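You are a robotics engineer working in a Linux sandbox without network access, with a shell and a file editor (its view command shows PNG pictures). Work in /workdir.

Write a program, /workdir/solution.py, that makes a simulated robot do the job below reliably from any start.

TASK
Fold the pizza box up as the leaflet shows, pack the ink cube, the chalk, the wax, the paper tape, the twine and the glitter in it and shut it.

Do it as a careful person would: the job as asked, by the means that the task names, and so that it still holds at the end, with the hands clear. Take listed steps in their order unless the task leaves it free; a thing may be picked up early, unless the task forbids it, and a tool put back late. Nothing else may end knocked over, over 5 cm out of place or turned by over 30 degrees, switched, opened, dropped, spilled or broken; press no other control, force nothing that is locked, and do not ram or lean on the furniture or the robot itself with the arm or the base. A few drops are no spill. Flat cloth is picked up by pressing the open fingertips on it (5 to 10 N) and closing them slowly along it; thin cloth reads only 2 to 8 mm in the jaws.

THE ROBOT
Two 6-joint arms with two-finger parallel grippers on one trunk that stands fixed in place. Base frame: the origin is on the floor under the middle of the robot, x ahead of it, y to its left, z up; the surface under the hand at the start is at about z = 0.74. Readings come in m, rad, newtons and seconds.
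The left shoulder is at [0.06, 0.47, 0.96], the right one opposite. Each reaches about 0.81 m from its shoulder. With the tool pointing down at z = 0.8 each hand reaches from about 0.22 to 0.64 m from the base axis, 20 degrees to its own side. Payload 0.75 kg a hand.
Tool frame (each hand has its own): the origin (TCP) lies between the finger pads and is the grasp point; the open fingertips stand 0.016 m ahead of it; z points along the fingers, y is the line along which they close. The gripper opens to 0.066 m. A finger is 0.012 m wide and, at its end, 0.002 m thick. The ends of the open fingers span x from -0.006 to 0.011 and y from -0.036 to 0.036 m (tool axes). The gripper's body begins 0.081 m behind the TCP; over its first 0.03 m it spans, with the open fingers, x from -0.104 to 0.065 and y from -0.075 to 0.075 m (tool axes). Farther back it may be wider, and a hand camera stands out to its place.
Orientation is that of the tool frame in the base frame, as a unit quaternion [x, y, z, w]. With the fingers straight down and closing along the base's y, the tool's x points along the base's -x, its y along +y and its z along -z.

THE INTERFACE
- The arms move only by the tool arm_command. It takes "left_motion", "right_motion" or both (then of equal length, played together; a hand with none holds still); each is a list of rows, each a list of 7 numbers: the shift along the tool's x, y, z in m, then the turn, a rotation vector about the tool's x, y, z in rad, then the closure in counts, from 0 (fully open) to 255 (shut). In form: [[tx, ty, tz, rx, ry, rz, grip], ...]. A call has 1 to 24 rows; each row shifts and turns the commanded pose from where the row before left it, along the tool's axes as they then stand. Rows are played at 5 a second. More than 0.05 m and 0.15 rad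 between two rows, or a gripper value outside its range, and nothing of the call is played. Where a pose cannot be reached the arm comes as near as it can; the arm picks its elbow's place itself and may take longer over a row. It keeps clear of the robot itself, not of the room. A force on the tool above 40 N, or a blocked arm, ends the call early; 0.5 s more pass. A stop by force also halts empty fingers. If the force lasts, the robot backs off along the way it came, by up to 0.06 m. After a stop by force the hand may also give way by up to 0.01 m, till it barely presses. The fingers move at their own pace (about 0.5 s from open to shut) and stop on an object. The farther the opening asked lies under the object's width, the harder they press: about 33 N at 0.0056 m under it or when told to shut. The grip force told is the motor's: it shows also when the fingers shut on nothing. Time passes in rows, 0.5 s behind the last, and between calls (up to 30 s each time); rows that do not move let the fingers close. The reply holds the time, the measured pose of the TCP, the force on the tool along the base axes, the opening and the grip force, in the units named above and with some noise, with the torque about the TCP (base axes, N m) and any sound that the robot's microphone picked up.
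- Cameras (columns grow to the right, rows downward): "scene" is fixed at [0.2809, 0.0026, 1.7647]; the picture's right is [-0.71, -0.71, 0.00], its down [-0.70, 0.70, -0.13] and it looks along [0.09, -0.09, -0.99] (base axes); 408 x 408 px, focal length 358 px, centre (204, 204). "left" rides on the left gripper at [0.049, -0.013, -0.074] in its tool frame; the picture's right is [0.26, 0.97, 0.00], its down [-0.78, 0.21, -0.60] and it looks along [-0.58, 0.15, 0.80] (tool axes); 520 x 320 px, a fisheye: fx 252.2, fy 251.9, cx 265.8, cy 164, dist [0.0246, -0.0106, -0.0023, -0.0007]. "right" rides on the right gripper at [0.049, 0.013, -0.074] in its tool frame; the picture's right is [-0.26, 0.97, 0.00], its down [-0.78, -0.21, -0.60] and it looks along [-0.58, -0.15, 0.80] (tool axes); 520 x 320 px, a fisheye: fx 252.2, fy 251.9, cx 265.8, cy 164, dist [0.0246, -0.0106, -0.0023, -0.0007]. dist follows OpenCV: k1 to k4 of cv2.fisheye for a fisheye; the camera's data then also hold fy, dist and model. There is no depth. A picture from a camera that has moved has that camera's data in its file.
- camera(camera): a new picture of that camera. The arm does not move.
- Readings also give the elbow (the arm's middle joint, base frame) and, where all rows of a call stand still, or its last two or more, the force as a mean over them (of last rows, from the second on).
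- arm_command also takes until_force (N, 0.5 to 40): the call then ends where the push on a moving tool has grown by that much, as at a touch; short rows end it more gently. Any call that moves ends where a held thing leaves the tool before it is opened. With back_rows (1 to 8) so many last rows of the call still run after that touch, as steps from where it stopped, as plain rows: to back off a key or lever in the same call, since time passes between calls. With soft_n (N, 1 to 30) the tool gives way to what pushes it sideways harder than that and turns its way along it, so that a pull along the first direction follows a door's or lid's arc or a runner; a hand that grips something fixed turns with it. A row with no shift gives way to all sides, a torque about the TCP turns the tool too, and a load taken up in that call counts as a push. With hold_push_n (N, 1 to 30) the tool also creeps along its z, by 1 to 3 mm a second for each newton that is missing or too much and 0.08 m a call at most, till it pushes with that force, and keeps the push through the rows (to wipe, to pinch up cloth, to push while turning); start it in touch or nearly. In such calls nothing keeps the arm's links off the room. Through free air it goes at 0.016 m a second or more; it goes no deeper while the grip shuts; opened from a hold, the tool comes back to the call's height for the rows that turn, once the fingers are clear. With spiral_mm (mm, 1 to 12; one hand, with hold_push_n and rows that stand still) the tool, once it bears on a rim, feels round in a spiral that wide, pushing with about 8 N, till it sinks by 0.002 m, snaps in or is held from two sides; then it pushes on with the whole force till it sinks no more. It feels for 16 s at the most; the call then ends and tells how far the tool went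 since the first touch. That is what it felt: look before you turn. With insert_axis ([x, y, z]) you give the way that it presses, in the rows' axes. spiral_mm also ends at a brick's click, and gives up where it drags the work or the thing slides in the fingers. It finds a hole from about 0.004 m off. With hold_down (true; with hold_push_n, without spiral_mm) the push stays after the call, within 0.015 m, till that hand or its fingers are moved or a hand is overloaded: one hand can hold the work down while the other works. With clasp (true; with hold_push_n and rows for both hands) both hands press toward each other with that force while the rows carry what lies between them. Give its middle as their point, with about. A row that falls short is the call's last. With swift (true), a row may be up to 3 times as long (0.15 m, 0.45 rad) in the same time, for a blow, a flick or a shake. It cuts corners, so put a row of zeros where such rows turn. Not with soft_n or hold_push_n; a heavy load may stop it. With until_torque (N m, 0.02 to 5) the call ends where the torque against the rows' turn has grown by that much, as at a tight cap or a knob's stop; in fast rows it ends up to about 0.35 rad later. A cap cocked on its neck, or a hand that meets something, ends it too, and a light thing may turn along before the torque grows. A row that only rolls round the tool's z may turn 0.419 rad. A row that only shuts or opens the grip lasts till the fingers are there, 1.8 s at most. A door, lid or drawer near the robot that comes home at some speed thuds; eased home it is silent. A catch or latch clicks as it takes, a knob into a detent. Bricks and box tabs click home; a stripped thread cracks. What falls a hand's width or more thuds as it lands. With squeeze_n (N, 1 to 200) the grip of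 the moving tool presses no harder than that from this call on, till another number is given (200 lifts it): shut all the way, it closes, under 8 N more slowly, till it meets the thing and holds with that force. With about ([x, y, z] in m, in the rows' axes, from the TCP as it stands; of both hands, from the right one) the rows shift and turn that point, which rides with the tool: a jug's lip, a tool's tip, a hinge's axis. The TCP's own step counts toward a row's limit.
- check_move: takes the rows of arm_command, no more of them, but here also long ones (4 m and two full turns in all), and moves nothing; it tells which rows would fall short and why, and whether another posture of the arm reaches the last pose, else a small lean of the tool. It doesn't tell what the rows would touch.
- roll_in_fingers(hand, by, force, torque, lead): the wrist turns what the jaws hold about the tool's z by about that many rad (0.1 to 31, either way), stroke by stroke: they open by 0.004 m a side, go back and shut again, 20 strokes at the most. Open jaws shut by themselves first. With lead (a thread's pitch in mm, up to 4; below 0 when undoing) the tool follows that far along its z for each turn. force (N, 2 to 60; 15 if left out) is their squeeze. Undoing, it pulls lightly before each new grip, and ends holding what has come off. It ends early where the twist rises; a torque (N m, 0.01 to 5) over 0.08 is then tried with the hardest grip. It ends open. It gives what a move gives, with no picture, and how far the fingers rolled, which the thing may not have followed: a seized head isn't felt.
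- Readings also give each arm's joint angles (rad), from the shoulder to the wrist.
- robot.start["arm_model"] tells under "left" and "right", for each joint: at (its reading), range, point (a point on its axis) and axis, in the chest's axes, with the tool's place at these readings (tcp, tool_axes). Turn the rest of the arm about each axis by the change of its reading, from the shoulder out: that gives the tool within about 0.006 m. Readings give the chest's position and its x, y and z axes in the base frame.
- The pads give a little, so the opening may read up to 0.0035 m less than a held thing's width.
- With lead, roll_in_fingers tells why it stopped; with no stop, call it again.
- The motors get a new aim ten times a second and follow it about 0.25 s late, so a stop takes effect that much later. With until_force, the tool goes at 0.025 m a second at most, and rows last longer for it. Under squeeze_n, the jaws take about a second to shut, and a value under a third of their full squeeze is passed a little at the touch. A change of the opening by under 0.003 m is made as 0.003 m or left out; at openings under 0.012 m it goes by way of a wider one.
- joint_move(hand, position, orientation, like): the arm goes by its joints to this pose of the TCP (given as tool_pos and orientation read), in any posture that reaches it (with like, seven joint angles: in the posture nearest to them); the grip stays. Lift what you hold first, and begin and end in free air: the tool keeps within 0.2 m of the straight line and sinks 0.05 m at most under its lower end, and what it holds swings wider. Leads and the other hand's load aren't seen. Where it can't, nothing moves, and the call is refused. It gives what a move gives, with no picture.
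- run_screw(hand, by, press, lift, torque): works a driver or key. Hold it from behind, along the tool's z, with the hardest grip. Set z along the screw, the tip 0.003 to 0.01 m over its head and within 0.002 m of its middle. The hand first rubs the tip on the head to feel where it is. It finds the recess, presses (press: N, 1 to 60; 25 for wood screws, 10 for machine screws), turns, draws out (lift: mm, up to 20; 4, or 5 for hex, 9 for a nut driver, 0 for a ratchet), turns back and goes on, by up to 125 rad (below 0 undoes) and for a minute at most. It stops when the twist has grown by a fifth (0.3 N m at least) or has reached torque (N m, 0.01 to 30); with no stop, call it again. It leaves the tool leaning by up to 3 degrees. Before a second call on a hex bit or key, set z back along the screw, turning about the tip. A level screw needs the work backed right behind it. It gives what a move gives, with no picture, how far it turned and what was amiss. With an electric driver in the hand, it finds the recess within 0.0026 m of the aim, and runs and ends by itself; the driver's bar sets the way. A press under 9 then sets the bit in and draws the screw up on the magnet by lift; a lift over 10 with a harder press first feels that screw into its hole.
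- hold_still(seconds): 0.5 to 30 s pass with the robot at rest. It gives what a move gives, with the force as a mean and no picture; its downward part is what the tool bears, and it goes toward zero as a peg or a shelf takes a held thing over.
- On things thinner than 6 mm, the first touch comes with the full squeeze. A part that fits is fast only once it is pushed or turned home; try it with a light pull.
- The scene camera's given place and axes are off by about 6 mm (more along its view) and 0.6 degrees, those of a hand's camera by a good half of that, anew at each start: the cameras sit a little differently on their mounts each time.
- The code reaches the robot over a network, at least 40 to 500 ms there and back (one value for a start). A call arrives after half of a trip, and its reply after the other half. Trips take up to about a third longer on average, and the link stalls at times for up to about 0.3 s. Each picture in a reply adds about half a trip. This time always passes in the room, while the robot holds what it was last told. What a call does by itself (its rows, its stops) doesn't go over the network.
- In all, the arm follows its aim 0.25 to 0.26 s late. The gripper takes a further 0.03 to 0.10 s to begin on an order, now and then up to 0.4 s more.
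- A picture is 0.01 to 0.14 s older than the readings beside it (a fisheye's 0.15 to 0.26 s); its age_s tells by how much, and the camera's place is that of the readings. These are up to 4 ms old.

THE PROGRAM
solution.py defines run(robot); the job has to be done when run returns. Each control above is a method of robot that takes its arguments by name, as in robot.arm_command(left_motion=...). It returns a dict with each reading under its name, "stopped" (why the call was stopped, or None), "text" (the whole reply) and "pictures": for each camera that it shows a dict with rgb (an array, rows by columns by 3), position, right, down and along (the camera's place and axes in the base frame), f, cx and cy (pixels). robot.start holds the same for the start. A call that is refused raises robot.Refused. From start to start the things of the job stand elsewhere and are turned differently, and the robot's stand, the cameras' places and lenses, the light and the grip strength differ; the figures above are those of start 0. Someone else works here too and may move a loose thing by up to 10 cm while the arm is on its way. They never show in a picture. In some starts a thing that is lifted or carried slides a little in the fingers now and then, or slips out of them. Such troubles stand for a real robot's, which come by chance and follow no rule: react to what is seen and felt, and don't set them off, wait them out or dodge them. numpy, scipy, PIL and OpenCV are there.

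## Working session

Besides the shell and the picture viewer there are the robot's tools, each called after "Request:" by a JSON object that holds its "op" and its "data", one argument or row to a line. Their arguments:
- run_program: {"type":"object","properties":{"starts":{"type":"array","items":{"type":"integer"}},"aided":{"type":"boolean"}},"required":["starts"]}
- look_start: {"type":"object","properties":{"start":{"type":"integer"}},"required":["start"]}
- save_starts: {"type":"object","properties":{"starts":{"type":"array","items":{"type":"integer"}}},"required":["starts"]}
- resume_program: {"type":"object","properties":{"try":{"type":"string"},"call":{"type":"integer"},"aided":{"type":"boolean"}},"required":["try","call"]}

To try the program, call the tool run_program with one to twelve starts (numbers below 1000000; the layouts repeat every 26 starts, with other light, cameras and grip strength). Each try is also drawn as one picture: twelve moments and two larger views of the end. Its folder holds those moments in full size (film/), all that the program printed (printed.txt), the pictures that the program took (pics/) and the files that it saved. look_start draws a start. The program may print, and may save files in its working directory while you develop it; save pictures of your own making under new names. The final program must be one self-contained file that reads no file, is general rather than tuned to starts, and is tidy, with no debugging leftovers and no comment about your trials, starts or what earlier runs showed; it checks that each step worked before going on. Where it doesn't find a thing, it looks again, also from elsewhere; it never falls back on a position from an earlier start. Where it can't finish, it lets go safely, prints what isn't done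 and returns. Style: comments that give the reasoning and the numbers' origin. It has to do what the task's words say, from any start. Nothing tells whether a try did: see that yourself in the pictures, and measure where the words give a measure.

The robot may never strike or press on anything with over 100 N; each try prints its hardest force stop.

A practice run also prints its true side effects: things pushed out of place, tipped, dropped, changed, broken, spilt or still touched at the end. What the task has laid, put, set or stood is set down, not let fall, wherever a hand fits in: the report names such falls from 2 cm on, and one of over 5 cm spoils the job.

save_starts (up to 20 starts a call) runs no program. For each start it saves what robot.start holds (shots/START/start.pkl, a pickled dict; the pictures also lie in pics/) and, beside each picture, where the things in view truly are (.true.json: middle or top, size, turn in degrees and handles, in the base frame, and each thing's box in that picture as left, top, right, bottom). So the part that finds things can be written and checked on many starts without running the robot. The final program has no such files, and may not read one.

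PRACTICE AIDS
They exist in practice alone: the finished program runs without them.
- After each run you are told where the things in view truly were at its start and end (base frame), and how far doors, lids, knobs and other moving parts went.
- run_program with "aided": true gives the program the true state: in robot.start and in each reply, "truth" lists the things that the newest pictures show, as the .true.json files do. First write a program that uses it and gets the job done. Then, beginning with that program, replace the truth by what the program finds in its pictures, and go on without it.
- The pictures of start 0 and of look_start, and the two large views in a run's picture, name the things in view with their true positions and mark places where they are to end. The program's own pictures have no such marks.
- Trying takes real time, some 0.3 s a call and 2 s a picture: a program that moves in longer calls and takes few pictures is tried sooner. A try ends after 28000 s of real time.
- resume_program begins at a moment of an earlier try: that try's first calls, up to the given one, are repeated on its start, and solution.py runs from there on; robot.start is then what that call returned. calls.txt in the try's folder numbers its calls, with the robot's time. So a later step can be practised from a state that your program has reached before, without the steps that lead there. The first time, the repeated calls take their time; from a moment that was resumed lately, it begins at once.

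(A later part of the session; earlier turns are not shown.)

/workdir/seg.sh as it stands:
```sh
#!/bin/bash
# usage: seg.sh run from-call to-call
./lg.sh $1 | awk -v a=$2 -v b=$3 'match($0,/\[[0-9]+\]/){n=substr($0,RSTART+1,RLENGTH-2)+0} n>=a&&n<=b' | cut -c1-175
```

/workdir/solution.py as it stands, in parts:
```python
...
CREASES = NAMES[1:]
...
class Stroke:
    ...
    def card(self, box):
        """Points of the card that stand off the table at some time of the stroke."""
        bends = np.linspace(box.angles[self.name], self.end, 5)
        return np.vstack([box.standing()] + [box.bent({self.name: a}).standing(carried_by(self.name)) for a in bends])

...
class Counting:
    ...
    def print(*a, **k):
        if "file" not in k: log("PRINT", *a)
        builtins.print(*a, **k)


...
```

```bash
cd /workdir && cat mk.sh && sed -n 1,91p src/10_geom.py && cat src/50_hands.py && sed -n 1,215p src/dbg.py
```

```text
#!/bin/bash
# usage: mk.sh experiment.py  -> solution.py
cd /workdir; cat src/[0-9]*.py src/dbg.py "$@" > solution.py; python3 -m py_compile solution.py
import re
from collections import Counter, namedtuple
from contextlib import contextmanager, suppress
from functools import lru_cache, partial
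from itertools import product

import cv2
import numpy as np
from scipy.spatial.transform import Rotation

MM = 0.001
UP = np.array([0.0, 0.0, 1.0])
TABLE_Z = 0.74                       # from the robot's description


class Failed(Exception):
    """A step could not be done."""


class NoRoom(Failed):
    """No way was found that keeps the hands clear."""


class Blocked(Failed):
    """A hand finds no free way from where it is."""


class FellShort(Failed):
    """The robot would not take a hand all the way."""


class Slipped(Failed):
    """What the fingers held has left them."""


# ---------------------------------------------------------------- geometry

def turn(v):
    """Rotation matrix of a rotation vector."""
    angle = np.sqrt(v[0] * v[0] + v[1] * v[1] + v[2] * v[2])
    return turns(np.asarray(v) / angle, angle) if angle > 1e-12 else np.eye(3)


def turns(axis, angles):
    """Rotation matrices about one unit axis."""
    k = np.array([[0, -axis[2], axis[1]], [axis[2], 0, -axis[0]], [-axis[1], axis[0], 0]])
    angles = np.asarray(angles)[..., None, None]
    return np.eye(3) + np.sin(angles) * k + (1 - np.cos(angles)) * (k @ k)


def turn_of(R):
    return Rotation.from_matrix(R).as_rotvec()


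def about(axis, degrees):
    return turns(axis, np.radians(degrees))


def unit(v):
    return np.asarray(v, float) / np.linalg.norm(v)


def wrap(angle, period=360.0):
    return (angle + period / 2) % period - period / 2


def bearing(v):
    """Compass direction of a vector: degrees from the base's x toward its y."""
    return np.degrees(np.arctan2(v[1], v[0]))


def toward(degrees):
    return np.array([np.cos(np.radians(degrees)), np.sin(np.radians(degrees)), 0.0])


def attitude(heading, lean, back):
    """Tool axes for fingers that lean `lean` degrees from straight down, tips toward the compass direction
    `heading`. Stood upright again, the tool's back (-x, the side away from the camera) would face `back`."""
    return about(toward(heading - 90), lean) @ about(UP, back) @ np.diag([-1.0, 1.0, -1.0])


def line_of(a, b, step):
    """Points from a to b, at most a step apart."""
    return np.linspace(a, b, int(np.linalg.norm(np.subtract(b, a)) / step) + 2)


def block(low, high, step):
    """Points on the faces of an axis-aligned block."""
    ticks = [np.linspace(a, b, int(np.ceil((b - a) / step)) + 1) for a, b in zip(low, high)]
    points = np.stack(np.meshgrid(*ticks), -1).reshape(-1, 3)
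    return points[((points == low) | (points == high)).any(1)]


# ---------------------------------------------------------------- moving

def line(start, end, step=0.03):
    """Aims on the straight way from one aim to another, the last included."""
    rotation = turn_of(end.R @ start.R.T)
    count = int(max(np.linalg.norm(end.p - start.p) / step, np.linalg.norm(rotation) / 0.12)) + 1
    return [Aim(start.p + (end.p - start.p) * s, turn(rotation * s) @ start.R,
                start.width + (end.width - start.width) * s, end.push) for s in np.arange(1, count + 1) / count]


def swing(arm, start, end):
    """Aims on the way that turns each joint evenly from one aim to another."""
    (a, b), _ = arm.chain.solve(np.array([start.p, end.p]), np.array([start.R, end.R]))
    count = int(np.abs(b - a).max() / 0.11) + 1
    places, axes, _, _ = arm.chain.links(np.linspace(a, b, count + 1)[1:])
    return [Aim(p, R, end.width) for p, R in zip(places, axes)]


def raised(aim, height):
    return Aim(aim.p + UP * height, aim.R, aim.width)


def backed(aim, distance):
    return Aim(aim.p - aim.R[:, 2] * distance, aim.R, aim.width)


def staying(push):
    """The aim of a hand that stays where it is and only changes its push."""
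    return Aim(None, None, None, push)


def through(aims, step=0.03):
    """Aims on the straight ways from each of these aims to the next."""
    return [aim for start, end in zip(aims, aims[1:]) for aim in line(start, end, step)]


class Hands:
    """Both arms and the robot that moves them."""

    def __init__(self, robot):
        self.robot = robot
        self.arms = {name: Arm(name, robot.start) for name in ("left", "right")}
        self.left, self.right = self.arms["left"], self.arms["right"]
        self.heard = ""

    def other(self, arm):
        return self.right if arm is self.left else self.left

    def take(self, reply):
        for arm in self.arms.values():
            arm.read(reply)
        self.heard += reply.get("heard") or ""
        return reply

    def jump(self, arm, aim):
        """Go to an aim in free air by the robot's own planner. This also sets the command to a known pose."""
        arm.restart(arm.solve([aim])[0][0] - arm.offset)
        at, axes, _, _ = arm.chain.links(arm.command, np.zeros(3))
        self.take(self.robot.joint_move(hand=arm.name, position=at.tolist(),
                                        orientation=Rotation.from_matrix(axes).as_quat().tolist(),
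                                        like=np.insert(arm.command, 2, 0.0).tolist()))
        arm.in_step = True

    def follow(self, paths, rest=0, **options):
        """Play a list of aims for one or both arms together, one a row, then `rest` rows that stand still."""
        commands = {arm: arm.commands(aims) for arm, aims in paths.items()}
        rows = []
        for i in range(max(map(len, commands.values())) + rest):
            due = {arm: c[min(i, len(c) - 1)] for arm, c in commands.items()}
            sizes = [np.linalg.norm(arm.step(q), axis=1) / [0.045, 0.135] for arm, (q, _) in due.items()]
            for left in range(int(np.max(sizes)) + 1, 0, -1):
                rows.append({arm: (arm.row(arm.command + (q - arm.command) / left, width), arm.command) for arm, (q, width) in due.items()})
        for i in range(0, len(rows), 24):
            motions = {arm.name + "_motion": [row[arm][0] for row in rows[i:i + 24]] for arm in paths}
            reply = self.take(self.robot.arm_command(**motions, **options))
            if reply["stopped"]:
                self.start_anew()
                raise (Slipped if "left the tool" in reply["stopped"] else Failed)(reply["stopped"].split(";")[0])
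            short = re.search(r"(\w+ hand) out of reach.*?row (\d+)", reply["text"])
            if short:                                # that row was the last one played
                for arm, (_, command) in rows[i + int(short[2]) - 1].items():
                    arm.set_out(arm.now)
                    arm.command, arm.in_step = command, False
                raise FellShort(f"the {short[1]} fell short")

    def start_anew(self):
        """After a stop the robot has dropped both commands, and goes on from about where the hands are."""
        for arm in self.arms.values():
            arm.restart(arm.q)

    def rub(self, paths, rest=0, **options):
        """Play aims along which card may come between the pads and leave them again. The robot takes that for a slip
        and ends the call, so the calls are kept short."""
        count = max(map(len, paths.values()))
        for i in range(0, count, 4):
            with suppress(Slipped):
                self.follow({arm: aims[i:i + 4] for arm, aims in paths.items()}, rest * (i + 4 >= count), **options)

    def move(self, arm, *aims, step=0.03, **options):
        """Go straight from aim to aim."""
        self.follow({arm: through([arm.goal, *aims], step)}, **options)

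    def wait(self, seconds):
        self.take(self.robot.hold_still(seconds=seconds))

    def picture(self, camera):
        return self.robot.camera(camera=camera)["pictures"][camera]


# ---- development helpers
import pickle, time, sys, types, traceback
np.set_printoptions(precision=1, suppress=True, linewidth=200)
TN = {"right side": "side-", "left side": "side+", "right back ear": "back ear-", "left back ear": "back ear+",
      "right front ear": "front ear-", "left front ear": "front ear+", "right lid wing": "wing-", "left lid wing": "wing+",
      "back wall": "back", "front wall": "front", "wall top": "top", "inner wall": "inner", "lid": "lid", "lid flap": "flap"}
short = lambda k: k.replace("front ear", "fe").replace("back ear", "be").replace("side", "s").replace("wing", "w")
LOGF = None


def log(*a):
    global LOGF
    if LOGF is None:
        LOGF = open("log.txt", "a")
    print(*a, file=LOGF, flush=True)


def truth_of(reply):
    out = {}
    for t in reply.get("truth") or []:
        n = t["name"]
        if n == "pizza box":
            out["box"] = (*t["centre"], wrap(t["yaw"] + 90), t["tilt"])
        elif n.startswith("pizza box ") and "now" in t:
            out[TN.get(n[10:], n[10:])] = t["now"]
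        elif n in [x.name for x in THINGS]:
            out[n] = (*t["centre"], t["yaw"], t.get("tilt", 0))
    return out


def draw(view, box, tg=None, sc=2):
    im = cv2.resize(view.picture["rgb"][..., ::-1], None, fx=sc, fy=sc, interpolation=cv2.INTER_CUBIC)
    for n in NAMES:
        uv = view.project(box.on(n, RINGS[n]))
        cv2.polylines(im, [np.round(np.clip((uv + 0.5) * sc - 0.5, -4000, 4000) * 8).astype("i4")], True, (255, 128, 0), 1, cv2.LINE_AA, 3)
    if tg is not None:
        for u in tg:
            cv2.circle(im, tuple(np.round((u + 0.5) * sc - 0.5).astype(int)), 1, (0, 200, 0), -1)
    return im


class Counting:
    def __init__(self, robot):
        self._r, self.n, self.start, self.Refused, self.truth = robot, 0, robot.start, robot.Refused, {}
        self.known, self.job, self.t = {}, None, 0

    def __getattr__(self, name):
        def call(**kw):
            try:
                r = getattr(self._r, name)(**kw)
            except self.Refused as e:
                log("   !! refused after call", self.n, name, str(e)[:200]); raise
            self.n += 1
            self.t = r.get("t", self.t)
            self.truth = truth_of(r); self.known.update(self.truth)
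            if name == "camera" and self.job is not None:
                E = self.job.estimate
                pickle.dump((kw["camera"], r["pictures"][kw["camera"]], dict(self.known), dict(self.truth), E.mean.copy(), E.cov.astype("f8")), open(f"cam{self.n:04d}.pkl", "wb"))
            if r.get("stopped"):
                log("   !! call", self.n, name, "stopped:", r["stopped"][:150])
            if r.get("heard"):
                log("   !! call", self.n, "heard", r["heard"])
            for l in r["text"].split("\n"):
                if name != "camera" and l and not l.startswith(("left_", "right_", "t:", "chest", "left joints", "right joints", "stops so far", "stopped", "heard", "truth")):
                    log("   !! call", self.n, "text:", l[:250])
            if VERBOSE and name == "arm_command" and self.job is not None:
                PENDING.append(self.n)
            return r
        return call


VERBOSE, PENDING = True, []


def register():
    m = types.ModuleType("devsol")
    for k, v in list(globals().items()):
        if isinstance(v, type) and v.__module__ in ("<run_path>", "__main__", "solution", "devsol", "lay", "builtins", __name__):
            v.__module__ = "devsol"
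            setattr(m, k, v)
    sys.modules["devsol"] = m


def save_state(name, job):
    register()
    keep, job.hands.robot = job.hands.robot, None
    pickle.dump((keep.n, job), open(name + ".pkl", "wb"))
    job.hands.robot = keep


def load_state(path, robot):
    register()
    robot.n, job = pickle.load(open(path, "rb"))
    job.hands.robot, robot.job = robot, job
    job.__dict__.setdefault("pressure", HOLD); job.__dict__.setdefault("tried", Counter()); job.__dict__.setdefault("casts", {"left": [], "right": [], "scene": []})
    for a in job.arms:
        if a.chain.low[4] < 0: a.chain.low, a.chain.high = a.chain.low + 0.12, a.chain.high - 0.12; a.chain.low[4] = 0.2
    if "things" in job.__dict__:
        old, job.loose, job.stowed = job.__dict__.pop("things"), {}, {}
        for k, v in old.items(): job.note(k, v)
    return job


def tstr(W, both=False):
    t = W.hands.robot.truth
    f = (lambda k: f"{short(k)}={round(t[k])}/{round(W.box.angles[k])}") if both else (lambda k: f"{short(k)}={round(t[k])}")
    return " ".join(f(k) for k in CREASES if k in t and (abs(t[k]) > 1.5 or both and abs(W.box.angles[k]) > 2))


def err(W):
    t = W.hands.robot.truth.get("box")
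    return np.r_[(W.box.origin - t[:3])[:2] * 1000, W.box.yaw - t[3]] if t else "?"


def _wrap(cls, name, after=None, before=None):
    old = getattr(cls, name)
    def new(self, *a, **k):
        if before: before(self, *a, **k)
        t0 = time.process_time()
        out = old(self, *a, **k)
        if after: after(self, out, time.process_time() - t0, *a, **k)
        return out
    setattr(cls, name, new)


def _n(W): return f"[{W.hands.robot.n}]"
def _pose(b): return np.r_[b.origin[:2] * 1000, b.yaw].round()


def instrument():
    def fit(E, out, dt, camera, *a, **k): E.last = f"{out[3]:.2f}"
    _wrap(Estimate, "fit", fit)
    _wrap(Workshop, "look", lambda W, out, dt, arm, sought=None, **k: log(_n(W), "look", arm.name[0], list(sought[0]) if sought else "", out, W.estimate.last, "err", err(W), tstr(W, True), f"{dt:.1f}s"))
    _wrap(Workshop, "watch", lambda W, out, dt, *a: out and log(_n(W), "watch: MOVED", _pose(W.box), err(W)))
    def survey(W, out, dt, *a):
        t = W.hands.robot.truth
        log(_n(W), "survey", _pose(W.box), W.estimate.last, err(W), "boards", len(W.boards), "leaflet", W.leaflet and np.round(np.array(W.leaflet)[:, :2] * 1000).tolist(),
            " ".join(f"{k.name[:5]}:{s.score:.2f}" + (f"/{np.linalg.norm(s.foot[:2] - t[k.name][:2]) * 1000:.0f}" if k.name in t else "") for k, s in W.things.items()), f"{dt:.1f}s")
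    _wrap(Workshop, "survey", survey)
    _wrap(Planner, "slide", None, lambda W, s: log(_n(W), "slide", _pose(W.box), "by", s.move * [1000, 1000, 1], "bow", s.bow))
    def arranged(W, plan, dt, strokes, **k):
        s = plan.stroke
        log(_n(W), f"plan {s.name} {s.arm.name} {plan.total:.2f} st={s.station} sw={s.sideways} flip={s.flip} up={getattr(s, 'upright', '')} end={s.end:.0f}", _pose(plan.box),
            [plan.box.local(h[-1].p).round() for h in plan.helps], f"{dt:.1f}s")
    _wrap(Planner, "arrange", arranged)
    _wrap(Folder, "lift_edge", lambda W, out, dt, s: log(_n(W), "lifted", round(out[0]), "LOST" * int(out[1]), tstr(W)))
    def sight(W, out, dt, view, colours, thing, near, radius):
        t, s = W.hands.robot.truth.get(thing.name), W.things[thing]
        log(_n(W), "sight", thing.name, out, f"{s.score:.2f}", (s.foot * 1000).round(), round(s.yaw), "local", W.box.local(s.foot).round(), "err", t and ((s.foot[:2] - t[:2]) * 1000).round(), t and round(t[3]), t and t[4])
    _wrap(Packer, "sight", sight)
    global find_thing
    old_find = find_thing
    def find_thing(view, colours, thing, near, *a):
        out = old_find(view, colours, thing, near, *a)
        if sys._getframe(1).f_code.co_name == "pick": log("LAST", thing.name, f"{out.score:.2f}", ((out.foot - near) * 1000).round())
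        return out
    _wrap(Packer, "plan_errand", lambda W, out, dt, thing: log(_n(W), "errand none") if not (e := out[1]) else log(_n(W), "errand %.2f" % out[0], e.arm.name, e.slot, "via", len(e.via), "lean", round(np.degrees(np.arccos(-e.grasp.R[2, 2]))), "jaws", round(bearing(e.grasp.R[:, 1])), "->", round(bearing(e.place.R[:, 1]) - W.box.yaw), f"{dt:.1f}s"))

    def followed(H, out, dt, paths, *a, **k):
        W = H.robot.job
        if W is None or min(arm.goal.p[2] for arm in paths) > TABLE_Z + 0.11 and not sys._getframe(2).f_code.co_name.endswith("lid"): return
        f = sys._getframe(2)
        while f.f_code.co_name in ("move", "push", "rub", "new", "press"): f = f.f_back
        log("     ", _n(W), f.f_code.co_name, *[f"{arm.name[0]} {W.box.local(arm.now.p).round()} lag {((arm.now.p - arm.goal.p) @ W.box.axes * 1000).round()} F {arm.force.round()} o {arm.opening * 1000:.0f}" for arm in paths], "|", tstr(W), err(W))
    _wrap(Hands, "follow", followed)
    def begin(W, step):
        log(f"== {_n(W)} t={W.hands.robot.t:.0f} cpu={time.process_time():.0f} {step.what}")
        save_state(f"at{W.hands.robot.n:04d}", W)
    _wrap(Job, "carry_out", None, begin)
    _wrap(Workshop, "withdraw", None, lambda W: log(_n(W), "WITHDRAW", "".join(traceback.format_exception(sys.last_exc)[-3:]) if getattr(sys, "last_exc", None) else ""))
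    global print
    import builtins
    def print(*a, **k):
        if "file" not in k: log("PRINT", *a)
        builtins.print(*a, **k)


def start_job(robot):
    instrument()
    robot = Counting(robot)
    job = robot.job = Job(robot)
    return job


def resume_job(robot, path):
    instrument()
    return load_state(path, Counting(robot))


def go_on(job, first, last=None):
    """Carry out the steps from the one whose words hold `first`, up to and with the one that holds `last`."""
    steps = job.steps(job.arms)
    names = [s.what for s in steps]
    i = [k for k, n in enumerate(names) if first in n][0]
    j = [k for k, n in enumerate(names) if last in n][-1] if last else len(names)
    for s in steps[i:j + 1]:
        if not job.carry_out(s):
            print("gave up:", s.what); return False
    return True


_run = run


def run(robot):
    instrument()
    robot = Counting(robot)
    init = Job.__init__
    def new(self, r):
        init(self, r); robot.job = self
    Job.__init__ = new
    _run(robot)
    log("END", robot.n, robot.t, time.process_time())
```

```bash
cd /workdir && for s in 55 52; do grep -E "stand_up|bend_flap|PRINT" runs/110_start$s/log.txt | head -24 | cut -c1-260; echo; done; grep -n "def stand_up" -A75 src/80_fold.py
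```

```text
      [55] stand_up r [  1. -92.   6.] lag [1. 0. 2.] F [ -6. -13.   9.] o 66 l [-1. 27.  3.] lag [-0.  2. -0.] F [ 2.  3. 23.] o 0 | s-=9 [-1.7  2.1  0.5]
      [56] stand_up r [  2. -78.  32.] lag [2. 6. 5.] F [ 0. -6. -4.] o 47 l [-1. 27.  4.] lag [-0.  2. -0.] F [ 3.  4. 26.] o 0 | s-=67 [-2.7  1.1 -0.5]
      [57] bend_flap r [  1. -55.  27.] lag [1. 3. 2.] F [-4. -8.  6.] o 25 l [-1. 27.  3.] lag [-0.  2. -0.] F [ 1.  3. 25.] o 0 | s-=134 [-1.7  1.1 -0.5]
      [58] bend_flap r [  1. -52.  24.] lag [1. 0. 4.] F [ -8. -12.  17.] o 26 l [-1. 27.  3.] lag [ 0.  2. -0.] F [ 2.  1. 23.] o 0 | s-=142 fe-=-13 be-=-13 [-1.7  1.1 -0.5]
      [59] bend_flap r [  1. -49.  21.] lag [1. 1. 5.] F [ -9. -14.  19.] o 26 l [-1. 27.  3.] lag [ 0.  2. -1.] F [-5.  8. 25.] o 0 | s-=150 fe-=-37 be-=-37 [-2.7  1.1 -0.5]
      [61] bend_flap r [  1. -86.  68.] lag [1. 0. 0.] F [-0.  1. -8.] o 28 l [-1. 27.  3.] lag [-0.  2. -0.] F [-6.  8. 26.] o 0 | s-=88 fe-=-31 be-=-31 [-2.7  1.1 -0.5]
      [62] bend_flap r [  1. -86.  69.] lag [1. 0. 1.] F [ 1.  1. -7.] o 66 | s-=88 fe-=-31 be-=-31 [-2.7  1.1 -0.5]
      [97] stand_up l [-1. 85. 14.] lag [-1. -2.  2.] F [-9. 17.  4.] o 66 r [ 1. -6. 10.] lag [-0. -2. -0.] F [-1. -4. 27.] o 0 | s+=33 s-=88 be-=-31 [-3.9  0.5  0.2]
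      [98] stand_up l [-11.  73.  25.] lag [-11. -11.  -1.] F [  2.   1. -12.] o 45 r [ 1. -6. 10.] lag [-0. -2. -0.] F [-5. -6. 25.] o 0 | s+=75 s-=88 be-=-31 [-3.9  0.5  0.2]
      [99] bend_flap l [-9. 55. 23.] lag [-9. -2. -2.] F [-12.  22.   6.] o 25 r [ 1. -6. 10.] lag [-0. -2. -0.] F [-5. -6. 24.] o 0 | s+=136 fe+=-2 be+=-2 s-=88 be-=-31 [-3.9  0.5  0.2]
      [100] bend_flap l [-9. 52. 21.] lag [-9. -1. -1.] F [-13.  24.  11.] o 26 r [ 1. -6. 10.] lag [-0. -2. -0.] F [-2. -4. 23.] o 0 | s+=142 fe+=-14 be+=-14 s-=88 be-=-31 [-3.9  0.5  0.2]
      [101] bend_flap l [-8. 51. 20.] lag [-9. -1. -0.] F [-13.  24.  12.] o 26 r [ 2. -6. 10.] lag [-0. -2. -0.] F [-3. -7. 26.] o 0 | s+=145 fe+=-24 be+=-24 s-=88 be-=-31 [-3.9  0.5  0.2]
      [103] bend_flap l [ 1. 85. 70.] lag [ 1. -1.  2.] F [ 2. -2. -6.] o 29 r [ 2. -6. 10.] lag [-0. -2. -0.] F [-3. -7. 24.] o 0 | s+=84 fe+=-12 be+=-12 s-=88 be-=-31 [-3.9  0.5  0.2]
      [104] bend_flap l [ 2. 85. 71.] lag [ 1. -1.  4.] F [ 5. -8. -5.] o 66 | s+=84 fe+=-11 be+=-12 s-=88 be-=-31 [-3.9  0.5  0.2]
      [326] stand_up r [165. -73.  17.] lag [1. 1. 2.] F [ -6. -10.   5.] o 66 l [165.  30.   3.] lag [ 0.  2. -1.] F [-1.  4. 24.] o 0 | s+=90 be+=85 s-=90 be-=84 w-=36 [-4.2  0.8 -0.7]
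      [327] stand_up r [154. -64.  21.] lag [-10.  13.  -1.] F [  9.   4. -10.] o 46 l [165.  30.   3.] lag [ 0.  2. -0.] F [-2.  8. 25.] o 0 | s+=90 be+=85 s-=90 be-=84 w-=80 [-4.2  0.8 -0.7]
      [328] bend_flap r [157. -50.  11.] lag [-7.  2. -4.] F [ -9. -11.   7.] o 25 l [165.  30.   3.] lag [ 0.  2. -1.] F [-3.  7. 23.] o 0 | s+=90 be+=85 s-=90 be-=84 w-=166 [-4.2  0.8 -0.7]
      [329] bend_flap r [158. -48.   9.] lag [-6.  3. -4.] F [-10. -11.   7.] o 25 l [165.  30.   3.] lag [ 0.  2. -1.] F [ 3.  2. 24.] o 0 | s+=90 be+=85 s-=90 be-=84 w-=172 [-4.2  0.8 -0.7]
      [331] bend_flap r [165. -77.  63.] lag [ 1.  1. -0.] F [ 2.  1. -6.] o 24 l [165.  30.   3.] lag [ 1.  2. -1.] F [-8.  9. 25.] o 0 | s+=90 be+=85 s-=90 be-=84 w-=99 [-4.2  0.8 -0.7]
      [332] bend_flap r [166. -75.  66.] lag [2. 2. 3.] F [10.  9. -4.] o 66 | s+=90 be+=85 s-=90 be-=84 w-=99 [-4.2  0.8 -0.7]
      [366] stand_up l [187.  76.  13.] lag [-1. -1.  0.] F [-7. 14.  5.] o 66 r [203.  -8.   8.] lag [ 1. -3. -1.] F [-8. -8. 24.] o 0 | s+=90 be+=85 w+=29 be-=84 w-=99 [-1.4  1.  -0.1]
      [367] stand_up l [181.  59.  27.] lag [ -8. -17.   4.] F [ 13. -10.  -8.] o 46 r [203.  -8.   8.] lag [ 1. -3. -0.] F [-4. -8. 26.] o 0 | s+=90 be+=85 w+=92 be-=84 w-=99 [-1.4  1.  -0.1]
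      [368] bend_flap l [181.  50.  10.] lag [-7. -3. -7.] F [-12.  17.   8.] o 24 r [203.  -8.   8.] lag [ 1. -3. -1.] F [-2. -5. 23.] o 0 | s+=90 be+=85 w+=172 be-=84 w-=99 [-1.4  1.  -0.1]
      [370] bend_flap l [189.  77.  64.] lag [ 0.  0. -0.] F [ 0. -0. -7.] o 24 r [203.  -8.   8.] lag [ 1. -3. -1.] F [-2. -5. 24.] o 0 | s+=90 be+=85 w+=98 be-=84 w-=99 [-1.4  1.  -0.1]

      [53] stand_up r [  1. -92.   4.] lag [1. 0. 1.] F [ -8. -13.   5.] o 66 l [ 0. 27.  4.] lag [ 0.  3. -1.] F [ 1.  5. 25.] o 0 | s-=6 [-4.6 -2.7 -0. ]
      [54] stand_up r [  2. -79.  33.] lag [2. 5. 7.] F [ 1. -5. -2.] o 46 l [ 0. 28.  4.] lag [ 0.  4. -1.] F [-2. 11. 27.] o 0 | s-=66 [-5.6 -2.7 -0. ]
      [55] bend_flap r [ -0. -53.  28.] lag [-0.  5.  2.] F [-6. -9.  5.] o 24 l [ 0. 28.  4.] lag [ 0.  4. -0.] F [-3.  7. 22.] o 0 | s-=134 [-5.6 -2.7 -0. ]
      [56] bend_flap r [ -1. -50.  25.] lag [-1.  3.  4.] F [ -6. -12.  14.] o 24 l [ 0. 28.  4.] lag [ 0.  4. -0.] F [-2.  6. 24.] o 0 | s-=140 fe-=-11 be-=-11 [-5.6 -2.7 -0. ]
      [57] bend_flap r [ -0. -48.  23.] lag [-0.  3.  4.] F [ -9. -14.  14.] o 25 l [ 0. 28.  4.] lag [ 0.  4. -1.] F [-2.  7. 24.] o 0 | s-=145 fe-=-22 be-=-22 [-5.6 -2.7 -0. ]
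      [59] bend_flap r [  1. -86.  70.] lag [1. 0. 2.] F [-0.  0. -6.] o 29 l [ 0. 28.  4.] lag [ 0.  4. -0.] F [-4.  5. 23.] o 0 | s-=85 fe-=-14 be-=-14 [-5.6 -2.7 -0. ]
      [60] bend_flap r [  2. -87.  71.] lag [ 2. -0.  3.] F [ 1.  1. -5.] o 66 | s-=85 fe-=-14 be-=-14 [-5.6 -2.7 -0. ]
      [92] stand_up l [-0. 91.  4.] lag [-0. -0.  1.] F [-7. 14.  4.] o 66 r [-1. -5.  7.] lag [ 0. -3. -1.] F [-1. -6. 24.] o 0 | s+=11 s-=85 fe-=-14 be-=-14 [-5.4 -1.6 -0.5]
      [93] stand_up l [-1. 75. 32.] lag [-1. -8.  6.] F [ 2.  3. -7.] o 46 r [-1. -5.  7.] lag [-0. -3. -1.] F [ 0. -7. 23.] o 0 | s+=72 s-=85 fe-=-14 be-=-14 [-5.4 -1.6  0.5]
      [94] bend_flap l [-2. 51. 27.] lag [-2. -6.  2.] F [-5. 11.  6.] o 24 r [-1. -5.  7.] lag [-0. -3. -1.] F [-2. -6. 23.] o 0 | s+=135 s-=85 fe-=-14 be-=-14 [-5.4 -1.6 -0.5]
      [95] bend_flap l [-2. 50. 26.] lag [-2. -3.  4.] F [-5. 11. 11.] o 24 r [-1. -5.  7.] lag [-0. -3. -1.] F [ 2. -4. 22.] o 0 | s+=139 fe+=-8 be+=-8 s-=85 fe-=-14 be-=-14 [-5.4 -1.6 -0.5]
      [96] bend_flap l [-2. 47. 23.] lag [-2. -4.  5.] F [-9. 16. 15.] o 25 r [-1. -5.  7.] lag [ 0. -3. -1.] F [ 0. -2. 22.] o 0 | s+=145 fe+=-22 be+=-22 s-=85 fe-=-14 be-=-14 [-5.4 -1.6 -0.5]
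      [98] bend_flap l [ 1. 86. 69.] lag [ 1. -0.  1.] F [ 1.  0. -7.] o 29 r [-1. -5.  7.] lag [-0. -3. -1.] F [-3. -4. 24.] o 0 | s+=85 fe+=-14 be+=-14 s-=85 fe-=-14 be-=-14 [-5.4 -1.6 -0.5]
      [99] bend_flap l [ 2. 87. 70.] lag [2. 0. 2.] F [ 1. -1. -6.] o 66 | s+=85 fe+=-14 be+=-14 s-=85 fe-=-14 be-=-14 [-5.4 -1.6 -0.5]
      [304] stand_up r [189. -76.  14.] lag [-0. -0. -1.] F [ -6. -11.   6.] o 66 l [187.  32.   4.] lag [-0.  2. -1.] F [-1.  4. 24.] o 0 | be+=86 s-=89 be-=85 w-=31 [-3.9 -2.2  0.1]
      [305] stand_up r [177. -63.  21.] lag [-12.  13.  -1.] F [10.  8. -9.] o 45 l [187.  32.   4.] lag [-1.  2. -0.] F [-1.  6. 23.] o 0 | be+=86 s-=89 be-=85 w-=82 [-3.9 -2.2  0.1]
      [306] bend_flap r [181. -50.  11.] lag [-8.  3. -5.] F [ -9. -13.   6.] o 24 l [187.  32.   4.] lag [-0.  2. -1.] F [ 0.  3. 25.] o 0 | be+=86 s-=89 be-=85 w-=164 [-3.9 -2.2  0.1]
      [308] bend_flap r [188. -77.  65.] lag [-0.  0.  1.] F [ 4.  3. -6.] o 24 l [187.  32.   4.] lag [-0.  2. -0.] F [-8.  4. 25.] o 0 | s+=89 be+=86 be-=85 w-=95 [-3.9 -2.2  0.1]
      [309] bend_flap r [189. -77.  67.] lag [-0.  0.  3.] F [-1.  0. -5.] o 65 | s+=89 be+=86 be-=85 w-=95 [-3.9 -2.2  0.1]
      [348] stand_up l [188.  80.   8.] lag [-0. -0.  2.] F [-7. 17.  4.] o 66 r [203.  -9.   6.] lag [-1. -2. -1.] F [ 4. -4. 27.] o 0 | s+=89 be+=86 w+=7 be-=85 w-=95 [-4.2 -1.7  0. ]
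      [349] stand_up l [190.  84.  18.] lag [ 1.  8. -5.] F [ 6. -4. -8.] o 48 r [203. -11.   6.] lag [ 0. -3. -1.] F [-3. -9. 28.] o 0 | s+=89 be+=86 w+=28 be-=85 w-=95 [-4.2 -0.7  0. ]
      [350] stand_up l [174.  59.  33.] lag [-14. -17.  10.] F [ 3.  2. -6.] o 46 r [203. -11.   6.] lag [ 0. -3. -1.] F [ -1. -12.  28.] o 0 | s+=89 be+=86 w+=91 be-=85 w-=95 [-4.2 -0.7  0. ]
      [351] bend_flap l [174.  44.  14.] lag [-14.  -9.  -4.] F [-6. 10.  7.] o 24 r [203. -11.   6.] lag [-0. -3. -1.] F [-1. -4. 22.] o 0 | s+=89 be+=86 w+=166 be-=85 w-=95 [-4.2 -0.7  0. ]
      [353] bend_flap l [189.  76.  64.] lag [ 0. -1. -1.] F [ 1. -2. -7.] o 24 r [203. -11.   6.] lag [ 0. -3. -1.] F [ 2. -1. 23.] o 0 | s+=89 be+=86 w+=96 be-=85 w-=95 [-4.2 -0.7  0. ]

65:    def stand_up(self, stroke):
66-        """Push a flap that stands off the table past the 26 degrees at which its crease resists most."""
67-        arm, box, stood = stroke.arm, self.box, stroke.STOOD
68-        start = box.angles[stroke.name]
69-        ramp = [stroke.behind(box, start, stroke.force(start) * share) for share in (0, 1 / 3, 2 / 3)]
70-        self.push(arm, line(arm.goal, stroke.behind(box, start, off=0.005), 0.006) + ramp[:2])
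71-        if start > stood:
72-            return
73-        met, harder, lifts = stroke.reach(box, arm.now), stroke.behind(box, stood, 1.1 * stroke.force(0)), [0, 3, 6, 9]
74-        self.push(arm, ramp[2:] + [stroke.behind(box, a, stroke.force(a)) for a in np.r_[start:45:3, max(45, start):stood + 1:5]])
75-        while start < 20 and met - stroke.reach(box, arm.now) < 0.25 * stroke.length * MM:
76-            if not lifts:
77-                raise Failed("it does not give")
78-            self.push(arm, [harder._replace(push=harder.push + lifts.pop(0) * UP)] * 2)
79-        if arm.goal.p[2] - arm.now.p[2] > 0.005:         # friction holds the finger down, where it would jam at the crease
80-            self.push(arm, [stroke.behind(box, stood, 3)] * 3)
81-
82-    def bend_flap(self, stroke):
83-        """Push a flap over, and ease it back."""
84-        arm, box, end = stroke.arm, self.box, stroke.end
85-        self.stand_up(stroke)
86-        angles = np.arange(max(box.angles[stroke.name], stroke.STOOD + 5), end - 15, 5)
87-        self.push(arm, [stroke.behind(box, a, stroke.force(a)) for a in angles])
88-        asked, got = angles[-1], stroke.bent(box, arm.now)
89-        for _ in range(4):
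90-            if got < end - 3:
91-                more = np.linspace(asked, asked + min(20, end - got), 4)[1:]
92-                self.push(arm, [stroke.behind(box, a, 7) for a in more])
93-                asked, got = more[-1], stroke.bent(box, arm.now)
94-        self.hands.wait(2)
95-        rest = KEPT * got - 8
96-        back = [stroke.behind(box, a, f) for a, f in zip(np.linspace(got, rest, 8), np.linspace(4, 0, 8))]
97-        clear = stroke.behind(box, rest, off=0.004)
98-        self.push(arm, back + [clear] + line(clear, raised(clear, 0.038)))
99-        self.hands.move(arm, arm.goal._replace(width=OPEN), rest=2)
100-        self.estimate.loosen(0.006, 3)
101-
102-    def fold_flap(self, name, arms, stations, wanted):
103-        """Bend a side, a wing or the lid's flap so that it comes to rest at about the wanted angle."""
104-        stroke = self.get_ready(FlapStroke.options(arms, name, wanted / KEPT + self.more[name], stations)).stroke
105-        if self.box.angles[name] < 13:                   # from above, smaller angles look much like none
106-            lifted, lost = self.lift_edge(stroke)
107-            self.estimate.expect({name: 0.6 * max(0, lifted - 11)}, 2)     # the first 11 degrees are elastic
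108-            self.look(stroke.arm, states({name: range(0, 46, 3)}) if lost else ())
109-            if lifted < 17 and self.box.angles[name] < 13:
110-                raise Failed("its edge slipped off the finger")
111-        self.bend_flap(stroke)
112-        self.estimate.expect(dict.fromkeys(carried_by(name)[1:], -6), 6)   # a side's ears rub on the card under them
113-        self.measure(states({name: range(0, 130, 4)}), stroke.arm)
114-        short = wanted - self.box.angles[name]
115-        self.more[name] += np.clip(short, 0, 5) / KEPT if short < 20 else 0     # with more the finger had slipped
116-
117-    def fold_ear(self, name, arm):
118-        hands = self.hands
119-        stroke = self.get_ready(EarStroke.options([arm], name, 86 / KEPT + self.more[name])).stroke
120-        box = self.box
121-        start = box.angles[name]
122-        hands.follow({arm: line(arm.goal, stroke.aim(box, start, 0.04), 0.015) + [stroke.aim(box, start)]}, rest=4, squeeze_n=10)
123-        if arm.opening < 0.0005:
124-            raise Failed("the fingers missed it")
125-        hands.follow({arm: [stroke.aim(box, a) for a in np.linspace(start, stroke.end, 24)]})
126-        hands.wait(2)
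127-        back, last = [stroke.aim(box, a) for a in np.linspace(stroke.end, 95, 9)], stroke.last(box)
128-        hands.follow({arm: back + line(back[-1], last, 0.003) + [last._replace(width=0.03)]}, rest=2)
129-        hands.move(arm, raised(arm.goal, 0.04), raised(arm.goal._replace(width=OPEN), 0.05), rest=1, squeeze_n=200)
130-        self.estimate.expect({stroke.side: 83}, 4)
131-        self.estimate.loosen(0.003, 2)
132-        self.measure(states({name: range(-10, 130, 5)}), arm)
133-        self.more[name] = 8 * (40 < self.box.angles[name] < 80)
134-
135-    def raise_front(self):
136-        stroke = self.get_ready(FrontStroke.options(self.arms, "front", 88, (0, -15, 15))).stroke
137-        hands, arm, angles = self.hands, stroke.arm, self.box.angles
138-        if angles["front"] + angles["top"] < 20:
139-            lifted, lost = self.lift_edge(stroke)
140-            if lifted < 17 and not lost:                 # the edge gets away when the wall top's crease gives
```

```bash
cd /workdir && cat > src/05_head.py <<'E'
"""Folds the pizza box as its leaflet shows, packs the six things in it and shuts it.

The arms are soft, and their readings are some degrees off. So all work is done in one belief about the arms' errors,
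the cameras' errors, the box's pose and its fourteen creases, which every picture refines by the edges of the card.

One hand holds the box down while the other bends a panel. Folded card springs back, so each panel is bent well past
the angle at which it is to stay. For each step the stroke that leaves both hands the most room is picked, and where
none has enough, the box is slid to a better place first. Each step ends with a look at its result; after a mishap the
hands withdraw, everything is found anew and the step is done again.

Lengths are in metres, except places on the blank, which are in millimetres; angles are in degrees, except the joints'.
"""
E
cat > final.sh <<'E'
#!/bin/bash
cd /workdir; cat src/[0-9]*.py > solution.py; python3 -m py_compile solution.py; wc solution.py
E
chmod +x final.sh; ./final.sh; python3 -c "
from lay import *
print(len(CREASES), CREASES)"; grep -n "self.hands.wait\|truth" solution.py | head; ./seg.sh 110_start54 0 0 >/dev/null 2>&1; grep -nE "stopped|PRINT" runs/110_start54/log.txt
```

```text
  2709  18478 146447 solution.py
14 ['front', 'top', 'inner', 'back', 'lid', 'flap', 'side+', 'front ear+', 'back ear+', 'wing+', 'side-', 'front ear-', 'back ear-', 'wing-']
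2162:        self.hands.wait(2)
2395:        self.hands.wait(2)
130:   !! call 148 arm_command stopped: stopped in row 5 (left hand): the force on the tool passed its limit at 40 N (the readings are from after the stop); the commanded pose is now the mea
131:PRINT fold the right back ear in: stopped in row 5 (left hand): the force on the tool passed its limit at 40 N (the readings are from after the stop)
575:PRINT The box is folded, packed and shut.
```

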